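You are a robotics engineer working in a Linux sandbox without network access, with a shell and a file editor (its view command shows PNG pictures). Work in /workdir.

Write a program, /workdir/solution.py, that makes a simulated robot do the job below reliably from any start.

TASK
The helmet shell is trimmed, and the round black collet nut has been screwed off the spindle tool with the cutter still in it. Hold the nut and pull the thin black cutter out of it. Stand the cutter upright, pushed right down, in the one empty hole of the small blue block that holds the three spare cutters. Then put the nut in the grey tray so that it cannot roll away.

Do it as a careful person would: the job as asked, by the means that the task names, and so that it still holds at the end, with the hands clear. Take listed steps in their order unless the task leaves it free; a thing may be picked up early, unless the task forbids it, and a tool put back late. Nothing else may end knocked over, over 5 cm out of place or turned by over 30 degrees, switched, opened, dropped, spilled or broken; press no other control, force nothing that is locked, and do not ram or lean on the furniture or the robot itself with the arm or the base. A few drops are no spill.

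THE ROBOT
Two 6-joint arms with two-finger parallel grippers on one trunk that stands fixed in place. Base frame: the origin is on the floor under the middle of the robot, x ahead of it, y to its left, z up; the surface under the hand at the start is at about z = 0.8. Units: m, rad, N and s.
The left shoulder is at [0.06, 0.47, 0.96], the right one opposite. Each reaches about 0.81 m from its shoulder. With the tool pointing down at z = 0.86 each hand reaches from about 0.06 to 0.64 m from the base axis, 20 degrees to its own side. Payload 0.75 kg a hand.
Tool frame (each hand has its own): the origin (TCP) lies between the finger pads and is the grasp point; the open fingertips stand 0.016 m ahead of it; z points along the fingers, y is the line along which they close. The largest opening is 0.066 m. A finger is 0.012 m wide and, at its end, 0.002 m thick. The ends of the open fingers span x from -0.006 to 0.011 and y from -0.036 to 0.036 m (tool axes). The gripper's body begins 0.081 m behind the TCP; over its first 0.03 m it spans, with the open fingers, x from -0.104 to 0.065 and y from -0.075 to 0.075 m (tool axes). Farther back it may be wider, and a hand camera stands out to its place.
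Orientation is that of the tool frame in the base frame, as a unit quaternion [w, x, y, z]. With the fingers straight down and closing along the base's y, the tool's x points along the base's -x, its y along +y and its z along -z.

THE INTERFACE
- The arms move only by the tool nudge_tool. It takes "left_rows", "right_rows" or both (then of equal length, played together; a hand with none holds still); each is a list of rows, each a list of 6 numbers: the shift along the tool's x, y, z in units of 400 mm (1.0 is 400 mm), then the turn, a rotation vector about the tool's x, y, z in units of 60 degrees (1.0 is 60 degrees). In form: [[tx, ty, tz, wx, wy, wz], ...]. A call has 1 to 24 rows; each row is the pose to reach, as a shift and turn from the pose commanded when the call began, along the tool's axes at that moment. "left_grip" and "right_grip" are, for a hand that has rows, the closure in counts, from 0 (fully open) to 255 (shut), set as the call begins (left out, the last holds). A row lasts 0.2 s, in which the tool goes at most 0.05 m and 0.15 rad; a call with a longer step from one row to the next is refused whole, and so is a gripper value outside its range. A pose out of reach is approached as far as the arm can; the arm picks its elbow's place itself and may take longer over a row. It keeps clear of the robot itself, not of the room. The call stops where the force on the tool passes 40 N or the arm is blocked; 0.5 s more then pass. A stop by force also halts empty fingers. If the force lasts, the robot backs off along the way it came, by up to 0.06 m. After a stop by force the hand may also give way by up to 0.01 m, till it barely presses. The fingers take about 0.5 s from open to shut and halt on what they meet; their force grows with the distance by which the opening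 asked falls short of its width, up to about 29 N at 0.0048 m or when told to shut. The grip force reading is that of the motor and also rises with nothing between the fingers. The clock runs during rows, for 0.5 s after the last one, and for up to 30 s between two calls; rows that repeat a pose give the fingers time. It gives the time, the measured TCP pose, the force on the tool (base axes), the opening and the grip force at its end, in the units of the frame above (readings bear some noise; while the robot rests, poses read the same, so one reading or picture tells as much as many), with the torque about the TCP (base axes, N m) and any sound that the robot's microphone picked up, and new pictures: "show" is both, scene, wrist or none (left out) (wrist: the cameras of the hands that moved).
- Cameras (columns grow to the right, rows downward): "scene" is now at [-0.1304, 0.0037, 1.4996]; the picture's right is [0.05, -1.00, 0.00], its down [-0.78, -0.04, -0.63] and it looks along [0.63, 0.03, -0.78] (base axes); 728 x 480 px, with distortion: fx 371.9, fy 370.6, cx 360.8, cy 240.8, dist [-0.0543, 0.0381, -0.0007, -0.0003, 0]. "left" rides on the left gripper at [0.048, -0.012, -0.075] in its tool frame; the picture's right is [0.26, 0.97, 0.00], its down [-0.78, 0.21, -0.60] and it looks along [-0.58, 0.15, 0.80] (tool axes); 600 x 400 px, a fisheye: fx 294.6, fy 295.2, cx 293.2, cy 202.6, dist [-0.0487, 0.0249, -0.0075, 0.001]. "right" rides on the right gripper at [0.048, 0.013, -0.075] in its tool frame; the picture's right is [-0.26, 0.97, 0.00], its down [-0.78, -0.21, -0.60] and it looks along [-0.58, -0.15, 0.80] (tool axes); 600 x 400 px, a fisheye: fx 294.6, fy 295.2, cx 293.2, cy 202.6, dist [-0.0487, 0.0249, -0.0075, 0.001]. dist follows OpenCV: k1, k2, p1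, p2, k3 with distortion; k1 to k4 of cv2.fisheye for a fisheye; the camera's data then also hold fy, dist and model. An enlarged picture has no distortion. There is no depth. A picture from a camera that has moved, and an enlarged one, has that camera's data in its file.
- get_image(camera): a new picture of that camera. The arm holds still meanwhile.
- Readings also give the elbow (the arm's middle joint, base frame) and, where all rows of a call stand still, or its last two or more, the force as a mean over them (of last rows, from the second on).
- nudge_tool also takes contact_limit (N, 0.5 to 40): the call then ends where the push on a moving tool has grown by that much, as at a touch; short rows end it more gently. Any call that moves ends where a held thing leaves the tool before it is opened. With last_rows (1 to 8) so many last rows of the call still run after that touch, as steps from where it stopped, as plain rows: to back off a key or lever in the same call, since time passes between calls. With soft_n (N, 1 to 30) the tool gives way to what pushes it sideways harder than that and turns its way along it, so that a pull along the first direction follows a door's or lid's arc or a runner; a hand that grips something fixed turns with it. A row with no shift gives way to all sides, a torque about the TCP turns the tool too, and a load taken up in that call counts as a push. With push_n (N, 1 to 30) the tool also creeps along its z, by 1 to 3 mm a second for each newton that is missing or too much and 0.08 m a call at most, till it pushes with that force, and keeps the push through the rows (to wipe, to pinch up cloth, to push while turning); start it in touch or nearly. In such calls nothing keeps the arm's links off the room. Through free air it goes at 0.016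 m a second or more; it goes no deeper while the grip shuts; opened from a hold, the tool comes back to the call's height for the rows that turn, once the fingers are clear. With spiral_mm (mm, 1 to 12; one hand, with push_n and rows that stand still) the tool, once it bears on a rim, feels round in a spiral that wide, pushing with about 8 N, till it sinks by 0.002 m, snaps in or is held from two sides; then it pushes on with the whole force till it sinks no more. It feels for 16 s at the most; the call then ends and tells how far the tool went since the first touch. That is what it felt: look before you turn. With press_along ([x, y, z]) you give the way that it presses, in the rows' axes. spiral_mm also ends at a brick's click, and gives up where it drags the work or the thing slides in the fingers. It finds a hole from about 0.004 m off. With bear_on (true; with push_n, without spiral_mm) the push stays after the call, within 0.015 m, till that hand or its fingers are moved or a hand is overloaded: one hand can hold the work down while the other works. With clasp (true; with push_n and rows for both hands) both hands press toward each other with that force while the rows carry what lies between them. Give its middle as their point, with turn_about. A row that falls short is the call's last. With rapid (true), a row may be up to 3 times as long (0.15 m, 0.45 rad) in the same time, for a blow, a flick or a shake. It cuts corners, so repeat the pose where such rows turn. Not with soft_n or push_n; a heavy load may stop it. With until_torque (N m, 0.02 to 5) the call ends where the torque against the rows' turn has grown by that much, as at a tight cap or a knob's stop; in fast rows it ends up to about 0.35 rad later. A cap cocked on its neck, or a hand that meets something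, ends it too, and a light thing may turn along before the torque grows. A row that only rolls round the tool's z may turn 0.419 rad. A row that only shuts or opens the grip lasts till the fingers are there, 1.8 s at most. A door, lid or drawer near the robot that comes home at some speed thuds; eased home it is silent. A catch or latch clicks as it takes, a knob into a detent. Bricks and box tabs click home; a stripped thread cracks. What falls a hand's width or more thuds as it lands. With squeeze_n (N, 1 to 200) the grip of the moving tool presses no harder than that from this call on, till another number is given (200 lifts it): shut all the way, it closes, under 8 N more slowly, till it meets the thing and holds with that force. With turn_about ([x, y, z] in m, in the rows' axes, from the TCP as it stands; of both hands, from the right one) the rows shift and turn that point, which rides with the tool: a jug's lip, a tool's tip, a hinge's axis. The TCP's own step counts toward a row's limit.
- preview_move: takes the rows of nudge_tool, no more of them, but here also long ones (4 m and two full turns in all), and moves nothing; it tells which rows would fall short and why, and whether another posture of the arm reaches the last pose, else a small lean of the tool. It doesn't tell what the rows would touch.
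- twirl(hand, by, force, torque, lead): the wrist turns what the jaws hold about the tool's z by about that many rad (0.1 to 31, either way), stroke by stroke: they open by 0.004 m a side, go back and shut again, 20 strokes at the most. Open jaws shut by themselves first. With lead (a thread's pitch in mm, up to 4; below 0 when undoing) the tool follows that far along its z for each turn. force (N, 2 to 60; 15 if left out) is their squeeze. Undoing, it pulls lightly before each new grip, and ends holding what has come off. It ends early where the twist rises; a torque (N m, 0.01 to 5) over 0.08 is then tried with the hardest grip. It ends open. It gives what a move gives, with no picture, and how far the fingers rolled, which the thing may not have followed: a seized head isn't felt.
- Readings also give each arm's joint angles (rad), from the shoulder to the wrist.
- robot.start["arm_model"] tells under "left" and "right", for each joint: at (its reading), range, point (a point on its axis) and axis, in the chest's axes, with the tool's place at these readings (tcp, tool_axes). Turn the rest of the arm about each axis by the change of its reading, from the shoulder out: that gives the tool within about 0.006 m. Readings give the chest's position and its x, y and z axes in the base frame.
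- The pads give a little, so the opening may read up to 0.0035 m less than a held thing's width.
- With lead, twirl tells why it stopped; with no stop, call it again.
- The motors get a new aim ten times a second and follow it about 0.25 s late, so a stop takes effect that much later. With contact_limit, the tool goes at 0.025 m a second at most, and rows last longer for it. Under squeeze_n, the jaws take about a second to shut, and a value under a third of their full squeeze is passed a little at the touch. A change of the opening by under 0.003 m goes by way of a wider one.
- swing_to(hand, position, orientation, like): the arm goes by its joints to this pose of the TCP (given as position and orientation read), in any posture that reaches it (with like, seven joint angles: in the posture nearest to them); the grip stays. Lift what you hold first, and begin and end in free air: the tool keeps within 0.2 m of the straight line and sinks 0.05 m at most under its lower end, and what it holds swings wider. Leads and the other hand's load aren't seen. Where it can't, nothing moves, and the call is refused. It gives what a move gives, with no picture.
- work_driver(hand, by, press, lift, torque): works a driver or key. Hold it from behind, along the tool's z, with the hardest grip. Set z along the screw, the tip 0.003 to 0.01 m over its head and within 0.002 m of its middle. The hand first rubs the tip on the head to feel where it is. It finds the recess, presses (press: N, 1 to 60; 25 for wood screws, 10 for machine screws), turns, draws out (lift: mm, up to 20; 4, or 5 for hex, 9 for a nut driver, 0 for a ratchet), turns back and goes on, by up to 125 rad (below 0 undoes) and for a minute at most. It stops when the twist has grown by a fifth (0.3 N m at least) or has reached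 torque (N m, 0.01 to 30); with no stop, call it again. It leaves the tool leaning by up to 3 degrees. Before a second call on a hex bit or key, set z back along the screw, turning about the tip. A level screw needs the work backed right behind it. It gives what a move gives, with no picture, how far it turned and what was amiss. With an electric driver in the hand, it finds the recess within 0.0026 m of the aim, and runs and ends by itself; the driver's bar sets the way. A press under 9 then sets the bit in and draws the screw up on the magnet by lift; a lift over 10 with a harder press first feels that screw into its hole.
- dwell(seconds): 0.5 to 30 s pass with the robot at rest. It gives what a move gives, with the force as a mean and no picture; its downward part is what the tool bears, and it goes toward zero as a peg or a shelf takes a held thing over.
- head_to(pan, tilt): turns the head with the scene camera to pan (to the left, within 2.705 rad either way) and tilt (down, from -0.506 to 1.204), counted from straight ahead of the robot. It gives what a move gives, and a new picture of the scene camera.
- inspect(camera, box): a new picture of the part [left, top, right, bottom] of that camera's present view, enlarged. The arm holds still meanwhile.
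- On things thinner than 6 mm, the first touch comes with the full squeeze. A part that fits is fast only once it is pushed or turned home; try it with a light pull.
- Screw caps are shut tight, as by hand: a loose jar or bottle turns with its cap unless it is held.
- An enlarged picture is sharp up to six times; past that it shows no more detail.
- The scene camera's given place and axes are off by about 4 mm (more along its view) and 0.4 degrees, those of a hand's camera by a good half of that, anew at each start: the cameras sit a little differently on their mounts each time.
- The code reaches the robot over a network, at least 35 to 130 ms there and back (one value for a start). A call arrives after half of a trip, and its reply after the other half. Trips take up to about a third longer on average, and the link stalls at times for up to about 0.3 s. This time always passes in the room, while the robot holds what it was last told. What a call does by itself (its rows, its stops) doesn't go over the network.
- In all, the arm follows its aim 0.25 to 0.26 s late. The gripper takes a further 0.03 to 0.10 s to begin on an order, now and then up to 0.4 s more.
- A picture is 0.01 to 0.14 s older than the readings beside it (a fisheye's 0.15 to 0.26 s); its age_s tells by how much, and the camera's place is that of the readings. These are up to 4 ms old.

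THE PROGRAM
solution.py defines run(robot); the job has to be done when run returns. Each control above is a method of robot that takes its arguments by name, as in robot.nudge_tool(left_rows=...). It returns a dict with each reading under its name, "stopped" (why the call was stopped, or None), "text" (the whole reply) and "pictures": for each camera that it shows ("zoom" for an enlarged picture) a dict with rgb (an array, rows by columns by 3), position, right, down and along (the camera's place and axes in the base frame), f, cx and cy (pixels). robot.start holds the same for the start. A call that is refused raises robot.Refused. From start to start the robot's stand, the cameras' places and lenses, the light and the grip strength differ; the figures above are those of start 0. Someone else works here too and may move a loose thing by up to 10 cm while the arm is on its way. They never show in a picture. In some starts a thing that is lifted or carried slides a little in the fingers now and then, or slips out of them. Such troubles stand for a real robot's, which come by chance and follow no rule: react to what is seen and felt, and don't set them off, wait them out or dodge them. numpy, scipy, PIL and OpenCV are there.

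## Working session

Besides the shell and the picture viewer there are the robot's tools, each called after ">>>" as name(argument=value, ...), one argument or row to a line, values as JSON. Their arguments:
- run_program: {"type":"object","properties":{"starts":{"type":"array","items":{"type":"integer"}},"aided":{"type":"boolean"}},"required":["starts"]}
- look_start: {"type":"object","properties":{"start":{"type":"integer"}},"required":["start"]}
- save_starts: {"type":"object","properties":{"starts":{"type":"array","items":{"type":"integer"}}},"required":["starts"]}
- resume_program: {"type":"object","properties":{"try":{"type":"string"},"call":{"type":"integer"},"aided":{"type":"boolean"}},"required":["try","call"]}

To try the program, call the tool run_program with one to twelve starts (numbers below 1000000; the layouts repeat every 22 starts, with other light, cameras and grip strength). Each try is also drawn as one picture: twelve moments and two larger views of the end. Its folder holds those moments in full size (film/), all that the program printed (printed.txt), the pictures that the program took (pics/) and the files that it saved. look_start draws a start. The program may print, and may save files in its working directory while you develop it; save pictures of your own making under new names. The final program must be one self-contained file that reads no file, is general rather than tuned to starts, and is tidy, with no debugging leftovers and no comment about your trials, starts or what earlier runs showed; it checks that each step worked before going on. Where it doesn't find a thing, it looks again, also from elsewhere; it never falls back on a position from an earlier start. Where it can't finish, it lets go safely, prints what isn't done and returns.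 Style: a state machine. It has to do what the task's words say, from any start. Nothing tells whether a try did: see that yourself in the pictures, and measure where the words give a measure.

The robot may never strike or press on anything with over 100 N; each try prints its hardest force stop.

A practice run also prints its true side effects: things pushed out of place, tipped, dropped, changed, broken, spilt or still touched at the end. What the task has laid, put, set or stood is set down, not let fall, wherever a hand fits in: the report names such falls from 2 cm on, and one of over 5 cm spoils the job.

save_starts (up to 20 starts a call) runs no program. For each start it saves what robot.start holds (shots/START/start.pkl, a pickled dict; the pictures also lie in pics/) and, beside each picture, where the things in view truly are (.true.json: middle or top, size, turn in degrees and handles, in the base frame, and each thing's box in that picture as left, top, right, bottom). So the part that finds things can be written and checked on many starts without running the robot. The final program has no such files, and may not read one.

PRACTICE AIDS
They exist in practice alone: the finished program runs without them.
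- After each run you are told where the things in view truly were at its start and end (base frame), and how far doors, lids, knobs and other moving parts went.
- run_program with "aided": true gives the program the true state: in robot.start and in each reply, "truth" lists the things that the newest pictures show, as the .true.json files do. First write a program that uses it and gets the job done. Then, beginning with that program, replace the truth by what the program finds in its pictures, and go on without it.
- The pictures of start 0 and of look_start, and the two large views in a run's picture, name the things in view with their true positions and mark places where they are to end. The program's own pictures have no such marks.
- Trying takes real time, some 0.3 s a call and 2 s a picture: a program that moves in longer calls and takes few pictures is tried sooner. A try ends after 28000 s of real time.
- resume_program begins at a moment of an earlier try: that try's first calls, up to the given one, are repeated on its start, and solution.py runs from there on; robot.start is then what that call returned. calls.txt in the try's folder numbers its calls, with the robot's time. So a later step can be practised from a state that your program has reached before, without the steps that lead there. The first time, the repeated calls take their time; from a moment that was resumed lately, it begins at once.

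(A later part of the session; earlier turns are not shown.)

>>> run_program(
  starts=[0,1,4,7],
  aided=true,
)

```text
start 0: the program ran to its end; ended at 96 s after 103 calls; force stops 0; side effects: none; picture: runs/009_start0/film.png
truly, at the start (base frame, m): collet nut middle [0.47, 0.0, 0.812], turned -90.0 degrees; black router burr middle [0.47, 0.0, 0.839], turned -90.0 degrees; fourth burr stand hole top [0.45, 0.125, 0.808], turned -90.0 degrees; scrap tray middle [0.45, -0.19, 0.822], turned -90.0 degrees; thick router burr middle [0.45, 0.155, 0.833], turned -90.0 degrees; slim router burr middle [0.45, 0.185, 0.833], turned -90.0 degrees; burr stand middle [0.45, 0.17, 0.815], turned -90.0 degrees; medium router burr middle [0.45, 0.215, 0.833], turned -90.0 degrees; toggle clamp lever middle [0.629, -0.297, 0.917], turned to -0.0 degrees (shut 0.0, open 62.0); spindle tool middle [0.69, 0.141, 0.867], turned 0.0 degrees
truly, at the end (base frame, m): collet nut middle [0.47, 0.0, 0.812], turned -90.0 degrees; black router burr middle [0.47, 0.0, 0.839], turned -90.0 degrees; fourth burr stand hole top [0.45, 0.125, 0.808], turned -90.0 degrees; scrap tray middle [0.45, -0.19, 0.822], turned -90.0 degrees; thick router burr middle [0.45, 0.155, 0.833], turned -90.0 degrees; burr stand middle [0.45, 0.17, 0.815], turned -90.0 degrees; slim router burr middle [0.45, 0.185, 0.833], turned -90.0 degrees; medium router burr middle [0.45, 0.215, 0.833], turned -90.0 degrees; spindle tool middle [0.69, 0.141, 0.867], turned 0.0 degrees; toggle clamp lever middle [0.629, -0.297, 0.917], turned to -0.0 degrees (shut 0.0, open 62.0)
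truly, parts that move: toggle clamp lever turns from 0 (shut) to 62 (open) degrees: -0 at the start, -0 to -0 on the way, -0 at the end; toggle clamp arm turns from -1 (shut) to 100 (open) degrees: 0 at the start, 0 to 0 on the way, 0 at the end

start 1: the program ran to its end; ended at 104 s after 109 calls; force stops 0; side effects: none; picture: runs/009_start1/film.png
truly, at the start (base frame, m): collet nut middle [0.47, -0.05, 0.812], turned -90.0 degrees; black router burr middle [0.47, -0.05, 0.839], turned -90.0 degrees; fourth burr stand hole top [0.45, 0.075, 0.808], turned -90.0 degrees; scrap tray middle [0.45, -0.24, 0.822], turned -90.0 degrees; thick router burr middle [0.45, 0.105, 0.833], turned -90.0 degrees; slim router burr middle [0.45, 0.135, 0.833], turned -90.0 degrees; medium router burr middle [0.45, 0.165, 0.833], turned -90.0 degrees; burr stand middle [0.45, 0.12, 0.815], turned -90.0 degrees; spindle tool middle [0.69, 0.091, 0.867], turned 0.0 degrees; toggle clamp lever middle [0.629, -0.347, 0.917], turned to -0.0 degrees (shut 0.0, open 62.0)
truly, at the end (base frame, m): collet nut middle [0.47, -0.05, 0.812], turned -90.0 degrees; black router burr middle [0.47, -0.05, 0.839], turned -90.0 degrees; fourth burr stand hole top [0.45, 0.075, 0.808], turned -90.0 degrees; scrap tray middle [0.45, -0.24, 0.822], turned -90.0 degrees; thick router burr middle [0.45, 0.105, 0.833], turned -90.0 degrees; burr stand middle [0.45, 0.12, 0.815], turned -90.0 degrees; slim router burr middle [0.45, 0.135, 0.833], turned -90.0 degrees; medium router burr middle [0.45, 0.165, 0.833], turned -90.0 degrees; spindle tool middle [0.69, 0.091, 0.867], turned 0.0 degrees; toggle clamp lever middle [0.629, -0.347, 0.917], turned to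 -0.0 degrees (shut 0.0, open 62.0)
truly, parts that move: toggle clamp lever turns from 0 (shut) to 62 (open) degrees: -0 at the start, -0 to -0 on the way, -0 at the end; toggle clamp arm turns from -1 (shut) to 100 (open) degrees: 0 at the start, 0 to 0 on the way, 0 at the end

start 4: the program ran to its end; ended at 93 s after 103 calls; force stops 0; side effects: none; picture: runs/009_start4/film.png
truly, at the start (base frame, m): collet nut middle [0.47, -0.05, 0.812], turned -90.0 degrees; black router burr middle [0.47, -0.05, 0.839], turned -90.0 degrees; fourth burr stand hole top [0.45, 0.075, 0.808], turned -90.0 degrees; scrap tray middle [0.45, -0.24, 0.822], turned -90.0 degrees; thick router burr middle [0.45, 0.105, 0.833], turned -90.0 degrees; slim router burr middle [0.45, 0.135, 0.833], turned -90.0 degrees; medium router burr middle [0.45, 0.165, 0.833], turned -90.0 degrees; burr stand middle [0.45, 0.12, 0.815], turned -90.0 degrees; toggle clamp lever middle [0.629, -0.347, 0.917], turned to -0.0 degrees (shut 0.0, open 62.0); spindle tool middle [0.69, 0.091, 0.867], turned 0.0 degrees; toggle clamp arm middle [0.768, -0.347, 0.916], turned to 0.0 degrees (shut -1.0, open 100.0)
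truly, at the end (base frame, m): collet nut middle [0.47, -0.05, 0.812], turned -90.0 degrees; black router burr middle [0.47, -0.05, 0.839], turned -90.0 degrees; fourth burr stand hole top [0.45, 0.075, 0.808], turned -90.0 degrees; scrap tray middle [0.45, -0.24, 0.822], turned -90.0 degrees; thick router burr middle [0.45, 0.105, 0.833], turned -90.0 degrees; slim router burr middle [0.45, 0.135, 0.833], turned -90.0 degrees; burr stand middle [0.45, 0.12, 0.815], turned -90.0 degrees; medium router burr middle [0.45, 0.165, 0.833], turned -90.0 degrees; spindle tool middle [0.69, 0.091, 0.867], turned 0.0 degrees; toggle clamp lever middle [0.629, -0.347, 0.917], turned to -0.0 degrees (shut 0.0, open 62.0)
truly, parts that move: toggle clamp lever turns from 0 (shut) to 62 (open) degrees: -0 at the start, -0 to -0 on the way, -0 at the end; toggle clamp arm turns from -1 (shut) to 100 (open) degrees: 0 at the start, 0 to 0 on the way, 0 at the end

start 7: the program ran to its end; ended at 109 s after 114 calls; force stops 0; side effects: none; picture: runs/009_start7/film.png
truly, at the start (base frame, m): collet nut middle [0.47, -0.05, 0.812], turned -90.0 degrees; black router burr middle [0.47, -0.05, 0.839], turned -90.0 degrees; fourth burr stand hole top [0.45, 0.075, 0.808], turned -90.0 degrees; scrap tray middle [0.45, -0.24, 0.822], turned -90.0 degrees; thick router burr middle [0.45, 0.105, 0.833], turned -90.0 degrees; slim router burr middle [0.45, 0.135, 0.833], turned -90.0 degrees; medium router burr middle [0.45, 0.165, 0.833], turned -90.0 degrees; burr stand middle [0.45, 0.12, 0.815], turned -90.0 degrees; toggle clamp lever middle [0.629, -0.347, 0.917], turned to -0.0 degrees (shut 0.0, open 62.0); toggle clamp arm middle [0.768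, -0.347, 0.916], turned to 0.0 degrees (shut -1.0, open 100.0)
truly, at the end (base frame, m): collet nut middle [0.47, -0.05, 0.812], turned -90.0 degrees; black router burr middle [0.47, -0.05, 0.839], turned -90.0 degrees; fourth burr stand hole top [0.45, 0.075, 0.808], turned -90.0 degrees; scrap tray middle [0.45, -0.24, 0.822], turned -90.0 degrees; thick router burr middle [0.45, 0.105, 0.833], turned -90.0 degrees; burr stand middle [0.45, 0.12, 0.815], turned -90.0 degrees; slim router burr middle [0.45, 0.135, 0.833], turned -90.0 degrees; medium router burr middle [0.45, 0.165, 0.833], turned -90.0 degrees; spindle tool middle [0.69, 0.091, 0.867], turned 0.0 degrees; toggle clamp lever middle [0.629, -0.347, 0.917], turned to -0.0 degrees (shut 0.0, open 62.0)
truly, parts that move: toggle clamp lever turns from 0 (shut) to 62 (open) degrees: -0 at the start, -0 to -0 on the way, -0 at the end; toggle clamp arm turns from -1 (shut) to 100 (open) degrees: 0 at the start, 0 to 0 on the way, 0 at the end
```

```bash
cd /workdir && ls && cat src/0_head.py src/1_arm.py src/dev.py t1.py
```

```text
a1.py
a2.py
a3.py
a4.py
a5.py
a6.py
a7.py
base.py
err.pkl
kin.py
m.png
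m1.png
mont.py
pics
runs
shots
solution.py
src
start0
t1.py
tab.py
vis.py
"""Pull the cutter out of the collet nut, stand it in the blue block and put the nut in the tray.

The scene camera tells roughly where things are. The arms' readings are off by centimetres,
so every approach is steered by fitting outlines of the known parts to the hand cameras' pictures.
"""
import itertools

import cv2
import numpy as np
from scipy.spatial.transform import Rotation

MM = 0.001
UP = np.array([0.0, 0.0, 1.0])
TABLE = 0.8


class Setback(Exception):
    """A step did not work; the state machine looks afresh at how things stand."""


# ---------------------------------------------------------------- geometry

def unit(v):
    return v / (np.linalg.norm(v, axis=-1, keepdims=True) + 1e-12)


def turn(vector):
    return Rotation.from_rotvec(vector).as_matrix()


def turn_vector(matrix):
    return Rotation.from_matrix(matrix).as_rotvec()


def yaw(degrees):
    return turn(UP * np.radians(degrees))


def heading_of(v):
    return np.degrees(np.arctan2(v[1], v[0]))


def angle_between(a, b):
    return np.degrees(np.arccos(np.clip(unit(a) @ unit(b), -1, 1)))


def turn_onto(a, b):
    """The smallest rotation that takes direction a to direction b."""
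    return turn(unit(np.cross(a, b)) * np.radians(angle_between(a, b)))


def nearest_rotation(matrix):
    u, _, vt = np.linalg.svd(matrix)
    return u @ vt


def leaning(heading, lean):
    """Tool axes with the fingers pointing along heading, lean degrees up from straight down."""
    return yaw(heading) @ turn([0, -np.radians(lean), 0]) @ np.diag([-1.0, 1.0, -1.0])


class Pose:
    """A position p with axes R."""

    def __init__(self, p, R=None):
        self.p = np.array(p, float)
        self.R = np.eye(3) if R is None else R

    def __matmul__(self, other):
        if isinstance(other, Pose):
            return Pose(self.p + self.R @ other.p, self.R @ other.R)
        return np.asarray(other) @ self.R.T + self.p

    def inverse(self):
        return Pose(-self.R.T @ self.p, self.R.T)

    def shifted(self, by):
        return Pose(self.p + by, self.R)

    def offset_to(self, other):
        return np.r_[other.p - self.p, turn_vector(other.R @ self.R.T)]

    def moved(self, offset):
        return Pose(self.p + offset[:3], turn(offset[3:]) @ self.R)

    @property
    def axis(self):
        return self.R[:, 2]


def point_jacobian(arm):
    """How a point at this lever from a pose's origin moves with the pose's shift and turn."""
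    arm = np.atleast_2d(arm)
    spin = np.stack([np.cross(axis, arm) for axis in np.eye(3)], axis=2)
    return np.concatenate([np.broadcast_to(np.eye(3), spin.shape), spin], axis=2)


# ---------------------------------------------------------------- arms

class Link:
    """The robot's controls, remembering the newest readings."""

    def __init__(self, robot):
        self.robot = robot
        self.readings = robot.start

    def call(self, control, **arguments):
        try:
            reply = getattr(self.robot, control)(**arguments)
        except self.robot.Refused as refusal:
            raise Setback(f"{control} was refused: {refusal}") from refusal
        if "left_position" in reply:
            self.readings = reply
        return reply


class Chain:
    """Kinematics of one arm, from the model that the robot gives."""

    def __init__(self, start, side):
        model = start["arm_model"][side]
        chest = Pose(start["chest position"], np.array(start["chest axes"], float).T)
        self.joints = [i for i, (low, high) in enumerate(model["range"]) if high > low]
        self.home = np.array(model["at"])[self.joints]
        self.limits = np.array(model["range"])[self.joints]
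        self.points = chest @ np.array(model["point"])[self.joints]
        self.axes = unit(np.array(model["axis"])[self.joints] @ chest.R.T)
        self.tool = chest @ Pose(model["tcp"], nearest_rotation(np.array(model["tool_axes"]).T))
        self.shoulder = self.points[1]

    def forward(self, q):
        """The tool's pose and Jacobian at joint angles q."""
        frame, axes, points = Pose(np.zeros(3)), [], []
        for R, axis, point in zip(turn(self.axes * (q - self.home)[:, None]), self.axes, self.points):
            axes.append(frame.R @ axis)
            points.append(frame @ point)
            frame = frame @ Pose(point - R @ point, R)
        tool = frame @ self.tool
        return tool, np.vstack([np.cross(axes, tool.p - np.array(points)).T, np.array(axes).T])

    def pose(self, q):
        return self.forward(q)[0]

    def solve(self, goal, q):
        """Joint angles near q that reach goal, or None."""
        for _ in range(25):
            tool, J = self.forward(q)
            error = tool.offset_to(goal)
            if np.abs(error).max() < 2e-5:
                return q
            step = np.linalg.solve(J.T @ J + 1e-6 * np.eye(6), J.T @ error)
            q = q + step * min(1.0, 0.4 / np.abs(step).max())
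        return None

    def posture(self, goal):
        """Joint angles for goal with the elbow up and the wrist unflipped, or None."""
        reach = goal.p - self.shoulder
        q = self.home.copy()
        q[0] += np.radians(heading_of(reach) - heading_of(self.tool.p - self.shoulder)) * self.axes[0, 2]
        q[3] = 0.0
        swing = turn_vector(goal.R @ self.pose(q).R.T) @ self.forward(q)[1][3:, 5]
        q[5] += swing
        begin = self.pose(q)
        offset = begin.offset_to(goal)
        for part in (0.25, 0.5, 0.75, 1.0):
            q = self.solve(begin.moved(offset * part), q)
            if q is None:
                return None
        return q

    def slack(self, q):
        """How far q is from the nearest joint limit, stretched elbow or straight wrist (rad)."""
        return min((q - self.limits[:, 0]).min(), (self.limits[:, 1] - q).min(), q[2] - 0.3, q[4] - 0.15)


class Arm:
    """Moves one hand in true coordinates, allowing for joint friction and for errors of the readings."""

    FRICTION_BAND = np.array([3.0, 17.0, 7.0, 3.0, 4.0, 3.0]) * 1e-3
    BIAS_SPREAD = np.r_[np.radians([1.5, 2.0, 2.0, 3.5, 3.5, 3.0]), [4 * MM] * 3]
    BIAS_DRIFT = np.r_[np.radians([0.2, 0.2, 0.3, 1.2, 1.2, 1.2]), [2.5 * MM] * 3]
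    FULL_OPENING = 0.066

    def __init__(self, link, side):
        self.link, self.side = link, side
        self.chain = Chain(link.readings, side)
        self.lead = np.zeros(6)            # how far each joint's command is ahead of the joint
        self.bias = np.zeros(9)            # true minus read: six joint angles, then a shift
        self.bias_cov = np.diag(self.BIAS_SPREAD ** 2)
        self.last_fix = self.angles()
        self.mount_error = np.zeros(3)     # of the hand's camera, in tool axes

    def reading(self, name):
        return self.link.readings[f"{self.side}_{name}"]

    @property
    def opening(self):
        return self.reading("opening")

    def read_pose(self):
        w, x, y, z = self.reading("orientation")
        return Pose(self.reading("position"), Rotation.from_quat([x, y, z, w]).as_matrix())

    def angles(self):
        """The joint angles, refined by the finer reading of the tool's position."""
        q = np.array(self.reading("joint angles"))[self.chain.joints]
        tool, J = self.chain.forward(q)
        return q + np.linalg.pinv(J[:3]) @ (self.reading("position") - tool.p)

    def pose(self):
        """Where the tool is believed to be truly."""
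        return self.chain.pose(self.angles() + self.bias[:6]).shifted(self.bias[6:])

    def bias_model(self):
        """How the tool's pose depends on the bias, and the bias's present covariance."""
        q = self.angles()
        travel = np.clip(np.linalg.norm(q - self.last_fix), 0.1, 1.0)
        J = np.hstack([self.chain.forward(q + self.bias[:6])[1], np.eye(6, 3)])
        return J, self.bias_cov + np.diag(self.BIAS_DRIFT ** 2) * travel

    def pose_cov(self):
        J, cov = self.bias_model()
        return J @ cov @ J.T

    def correct(self, true_pose, remaining_cov):
        """Take in a measurement that has put the tool at true_pose."""
        J, cov = self.bias_model()
        before = J @ cov @ J.T
        gain = cov @ J.T @ np.linalg.inv(before)
        for _ in range(3):
            self.bias += gain @ self.pose().offset_to(true_pose)
        self.bias_cov = cov - gain @ (before - remaining_cov) @ gain.T
        self.last_fix = self.angles()

    def play(self, commands, **options):
        """Command a series of joint angles, as rows relative to the present command."""
        origin = self.chain.pose(self.angles() + self.lead).inverse()
        steps = [origin @ self.chain.pose(q) for q in commands]
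        rows = [np.r_[s.p / 0.4, turn_vector(s.R) / np.radians(60)].tolist() for s in steps]
        if "opening" in options:
            closure = 255 * (1 - options.pop("opening") / self.FULL_OPENING)
            options[f"{self.side}_grip"] = int(round(closure))
        reply = self.link.call("nudge_tool", **{f"{self.side}_rows": rows}, **options)
        if reply["stopped"]:
            self.lead = np.zeros(6)
            raise Setback(f"the {self.side} arm was stopped: {reply['stopped']}")
        self.lead = commands[-1] - self.angles()

    def plan(self, goal, speed):
        """Motor angles along the straight way to goal, one set for each row."""
        begin = self.pose()
        offset = begin.offset_to(goal)
        rows = max(np.linalg.norm(offset[:3]) / (0.2 * speed), np.linalg.norm(offset[3:]) / 0.085)
        count = int(np.ceil(rows * 1.35))
        q, path = self.angles() + self.bias[:6], []
        for t in np.linspace(0, 1, max(count, 1) + 1)[1:]:
            eased = t + t * t * (1 - t)
            q = self.chain.solve(begin.moved(offset * eased).shifted(-self.bias[6:]), q)
            if q is None or (np.abs(q - self.bias[:6] - self.chain.limits.mean(1))
                             > np.ptp(self.chain.limits, axis=1) / 2).any():
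                raise Setback(f"the {self.side} hand cannot reach {goal.p.round(3)}")
            path.append(q - self.bias[:6])
        return path

    def move(self, goal, speed=0.15, **options):
        """Go straight to goal; each joint's command leads it by the friction it has to overcome."""
        path = self.plan(goal, speed)
        band = self.FRICTION_BAND
        for part in np.array_split(np.array(path), int(np.ceil(len(path) / 24))):
            begin = anchor = self.angles()
            lead, commands = np.clip(self.lead, -1.5 * band, 1.5 * band), []
            for q in part:
                moving = np.abs(q - anchor) > 0.0007
                way = np.sign(q - anchor)
                lead = np.where(moving & (lead * way < 0.7 * band), way * band, lead)
                anchor = np.where(moving, q, anchor)
                commands.append(q + lead)
            self.play(commands, **options)
            travelled = np.ptp(np.vstack([begin, part]), axis=0) > 0.08
            self.lead = np.where(travelled, np.sign(lead) * band, self.lead)

    def settle(self, goal, within=1.0 * MM, speed=0.05, tries=4):
        """Move to goal and make small corrections till the hand is there."""
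        for _ in range(tries):
            self.move(goal, speed)
            if np.linalg.norm(self.pose().p - goal.p) < within:
                return

    def press(self, shift, speed=0.03):
        """Shift the command only; against something solid this loads the soft joints."""
        q = self.angles() + self.lead
        command = self.chain.pose(q)
        count = int(np.ceil(np.linalg.norm(shift) / (0.2 * speed)))
        commands = []
        for part in np.linspace(0, 1, max(count, 1) + 1)[1:]:
            q = self.chain.solve(command.shifted(shift * part), q)
            if q is None:
                raise Setback(f"the {self.side} arm is at the end of its reach")
            commands.append(q)
        self.play(commands)

    def relax(self):
        """Take the load off the joints, so that the hand stays where it is."""
        q = self.angles()
        self.play([q + self.lead * part for part in (0.6, 0.3, 0.0)])

    def grip(self, opening, **options):
        self.play([self.angles() + self.lead] * 3, opening=opening, **options)




# ================= development only
import pickle as _pickle, time as _time, traceback as _tb
_LOG = []
_NOTES = open('notes.txt', 'w')
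np.set_printoptions(precision=1, suppress=True, linewidth=200)
def note(*a):
    print(f'[{len(_LOG)}]', *a, file=_NOTES, flush=True)
_call = Link.call
def _logged(self, control, **k):
    r = _call(self, control, **k); _LOG.append((control, k, r)); return r
Link.call = _logged
_run = run
def run(robot):
    try:
        _run(robot)
    except Exception:
        print(_tb.format_exc()[-900:])
    finally:
        _pickle.dump((robot.start, _LOG), open('log.pkl', 'wb'))
def run(robot):
    link=Link(robot); L,R=Arm(link,'left'),Arm(link,'right')
    nut=np.array([t for t in robot.start['truth'] if t['name']=='collet nut'][0]['centre']); nut[2]=0.8
    def zoom(a,X,half):
        pic=link.call('get_image',camera=a.side)['pictures'][a.side]; _LOG[-1][1]['tag']='nut'
        if half: link.call('inspect',camera=a.side,box=[300-half,0,300+half,int(4*half/3)])
    for a,s in((L,1),(R,-1)): a.move(Pose([0.27,s*0.33,1.05],leaning(0,10)),speed=0.17); note(a.side,a.pose().p*1e3)
    link.call('head_to',pan=0.0,tilt=0.88)
    link.call('inspect',camera='scene',box=[160,110,560,370])
    link.call('inspect',camera='scene',box=[300,190,420,290])
    a=R; G=leaning(45,28)
    for back in(0.13,0.07):
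        a.settle(Pose(nut+[0,0,0.015]-G[:,2]*back,G),speed=0.15); zoom(a,nut,150)
    a.move(Pose(nut+[-0.1,-0.02,0.15],leaning(0,25)))
    G=leaning(0,52)
    for back,up in((0.11,0.02),(0.07,0.0)):
        g=Pose(nut+[0,0,0.015+up]-G[:,2]*back,G); a.settle(g,speed=0.15); zoom(a,nut,150)
    g=g.shifted([-0.02,0,0.02]); a.settle(g)
    rng=np.random.default_rng(0)
    for i in range(10):
        d=rng.normal(size=3)*[2,2,2]*MM; out=[]
        for k in range(3):
            a.move(g.shifted(d),0.05); out.append((a.pose().p-g.p-d)*1e3)
        note('step',d*1e3,*out,'lead',a.lead*1e3)
    a.move(Pose(nut+[-0.1,-0.02,0.15],leaning(0,25)))
    a.move(Pose([0.27,-0.33,1.05],leaning(0,10)))
    a=L; a.move(Pose(nut+[-0.1,0.02,0.15],leaning(-10,25))); G=leaning(-10,50)
    for back in(0.10,0.05):
        g=Pose(nut+[0,0,0.056]-G[:,2]*back,G); a.settle(g,speed=0.15); zoom(a,nut,150)
    a.grip(0.014); note(a.opening); zoom(a,nut,0)
    g=g.shifted([-0.05,0.08,0.03]); a.settle(g)
    for i in range(10):
        d=rng.normal(size=3)*[1,1,1]*MM+[0,0,-0.002*i]; out=[]
        for k in range(3):
            a.move(g.shifted(d),0.05); out.append((a.pose().p-g.p-d)*1e3)
        note('step',d*1e3,*out,'lead',a.lead*1e3)
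```

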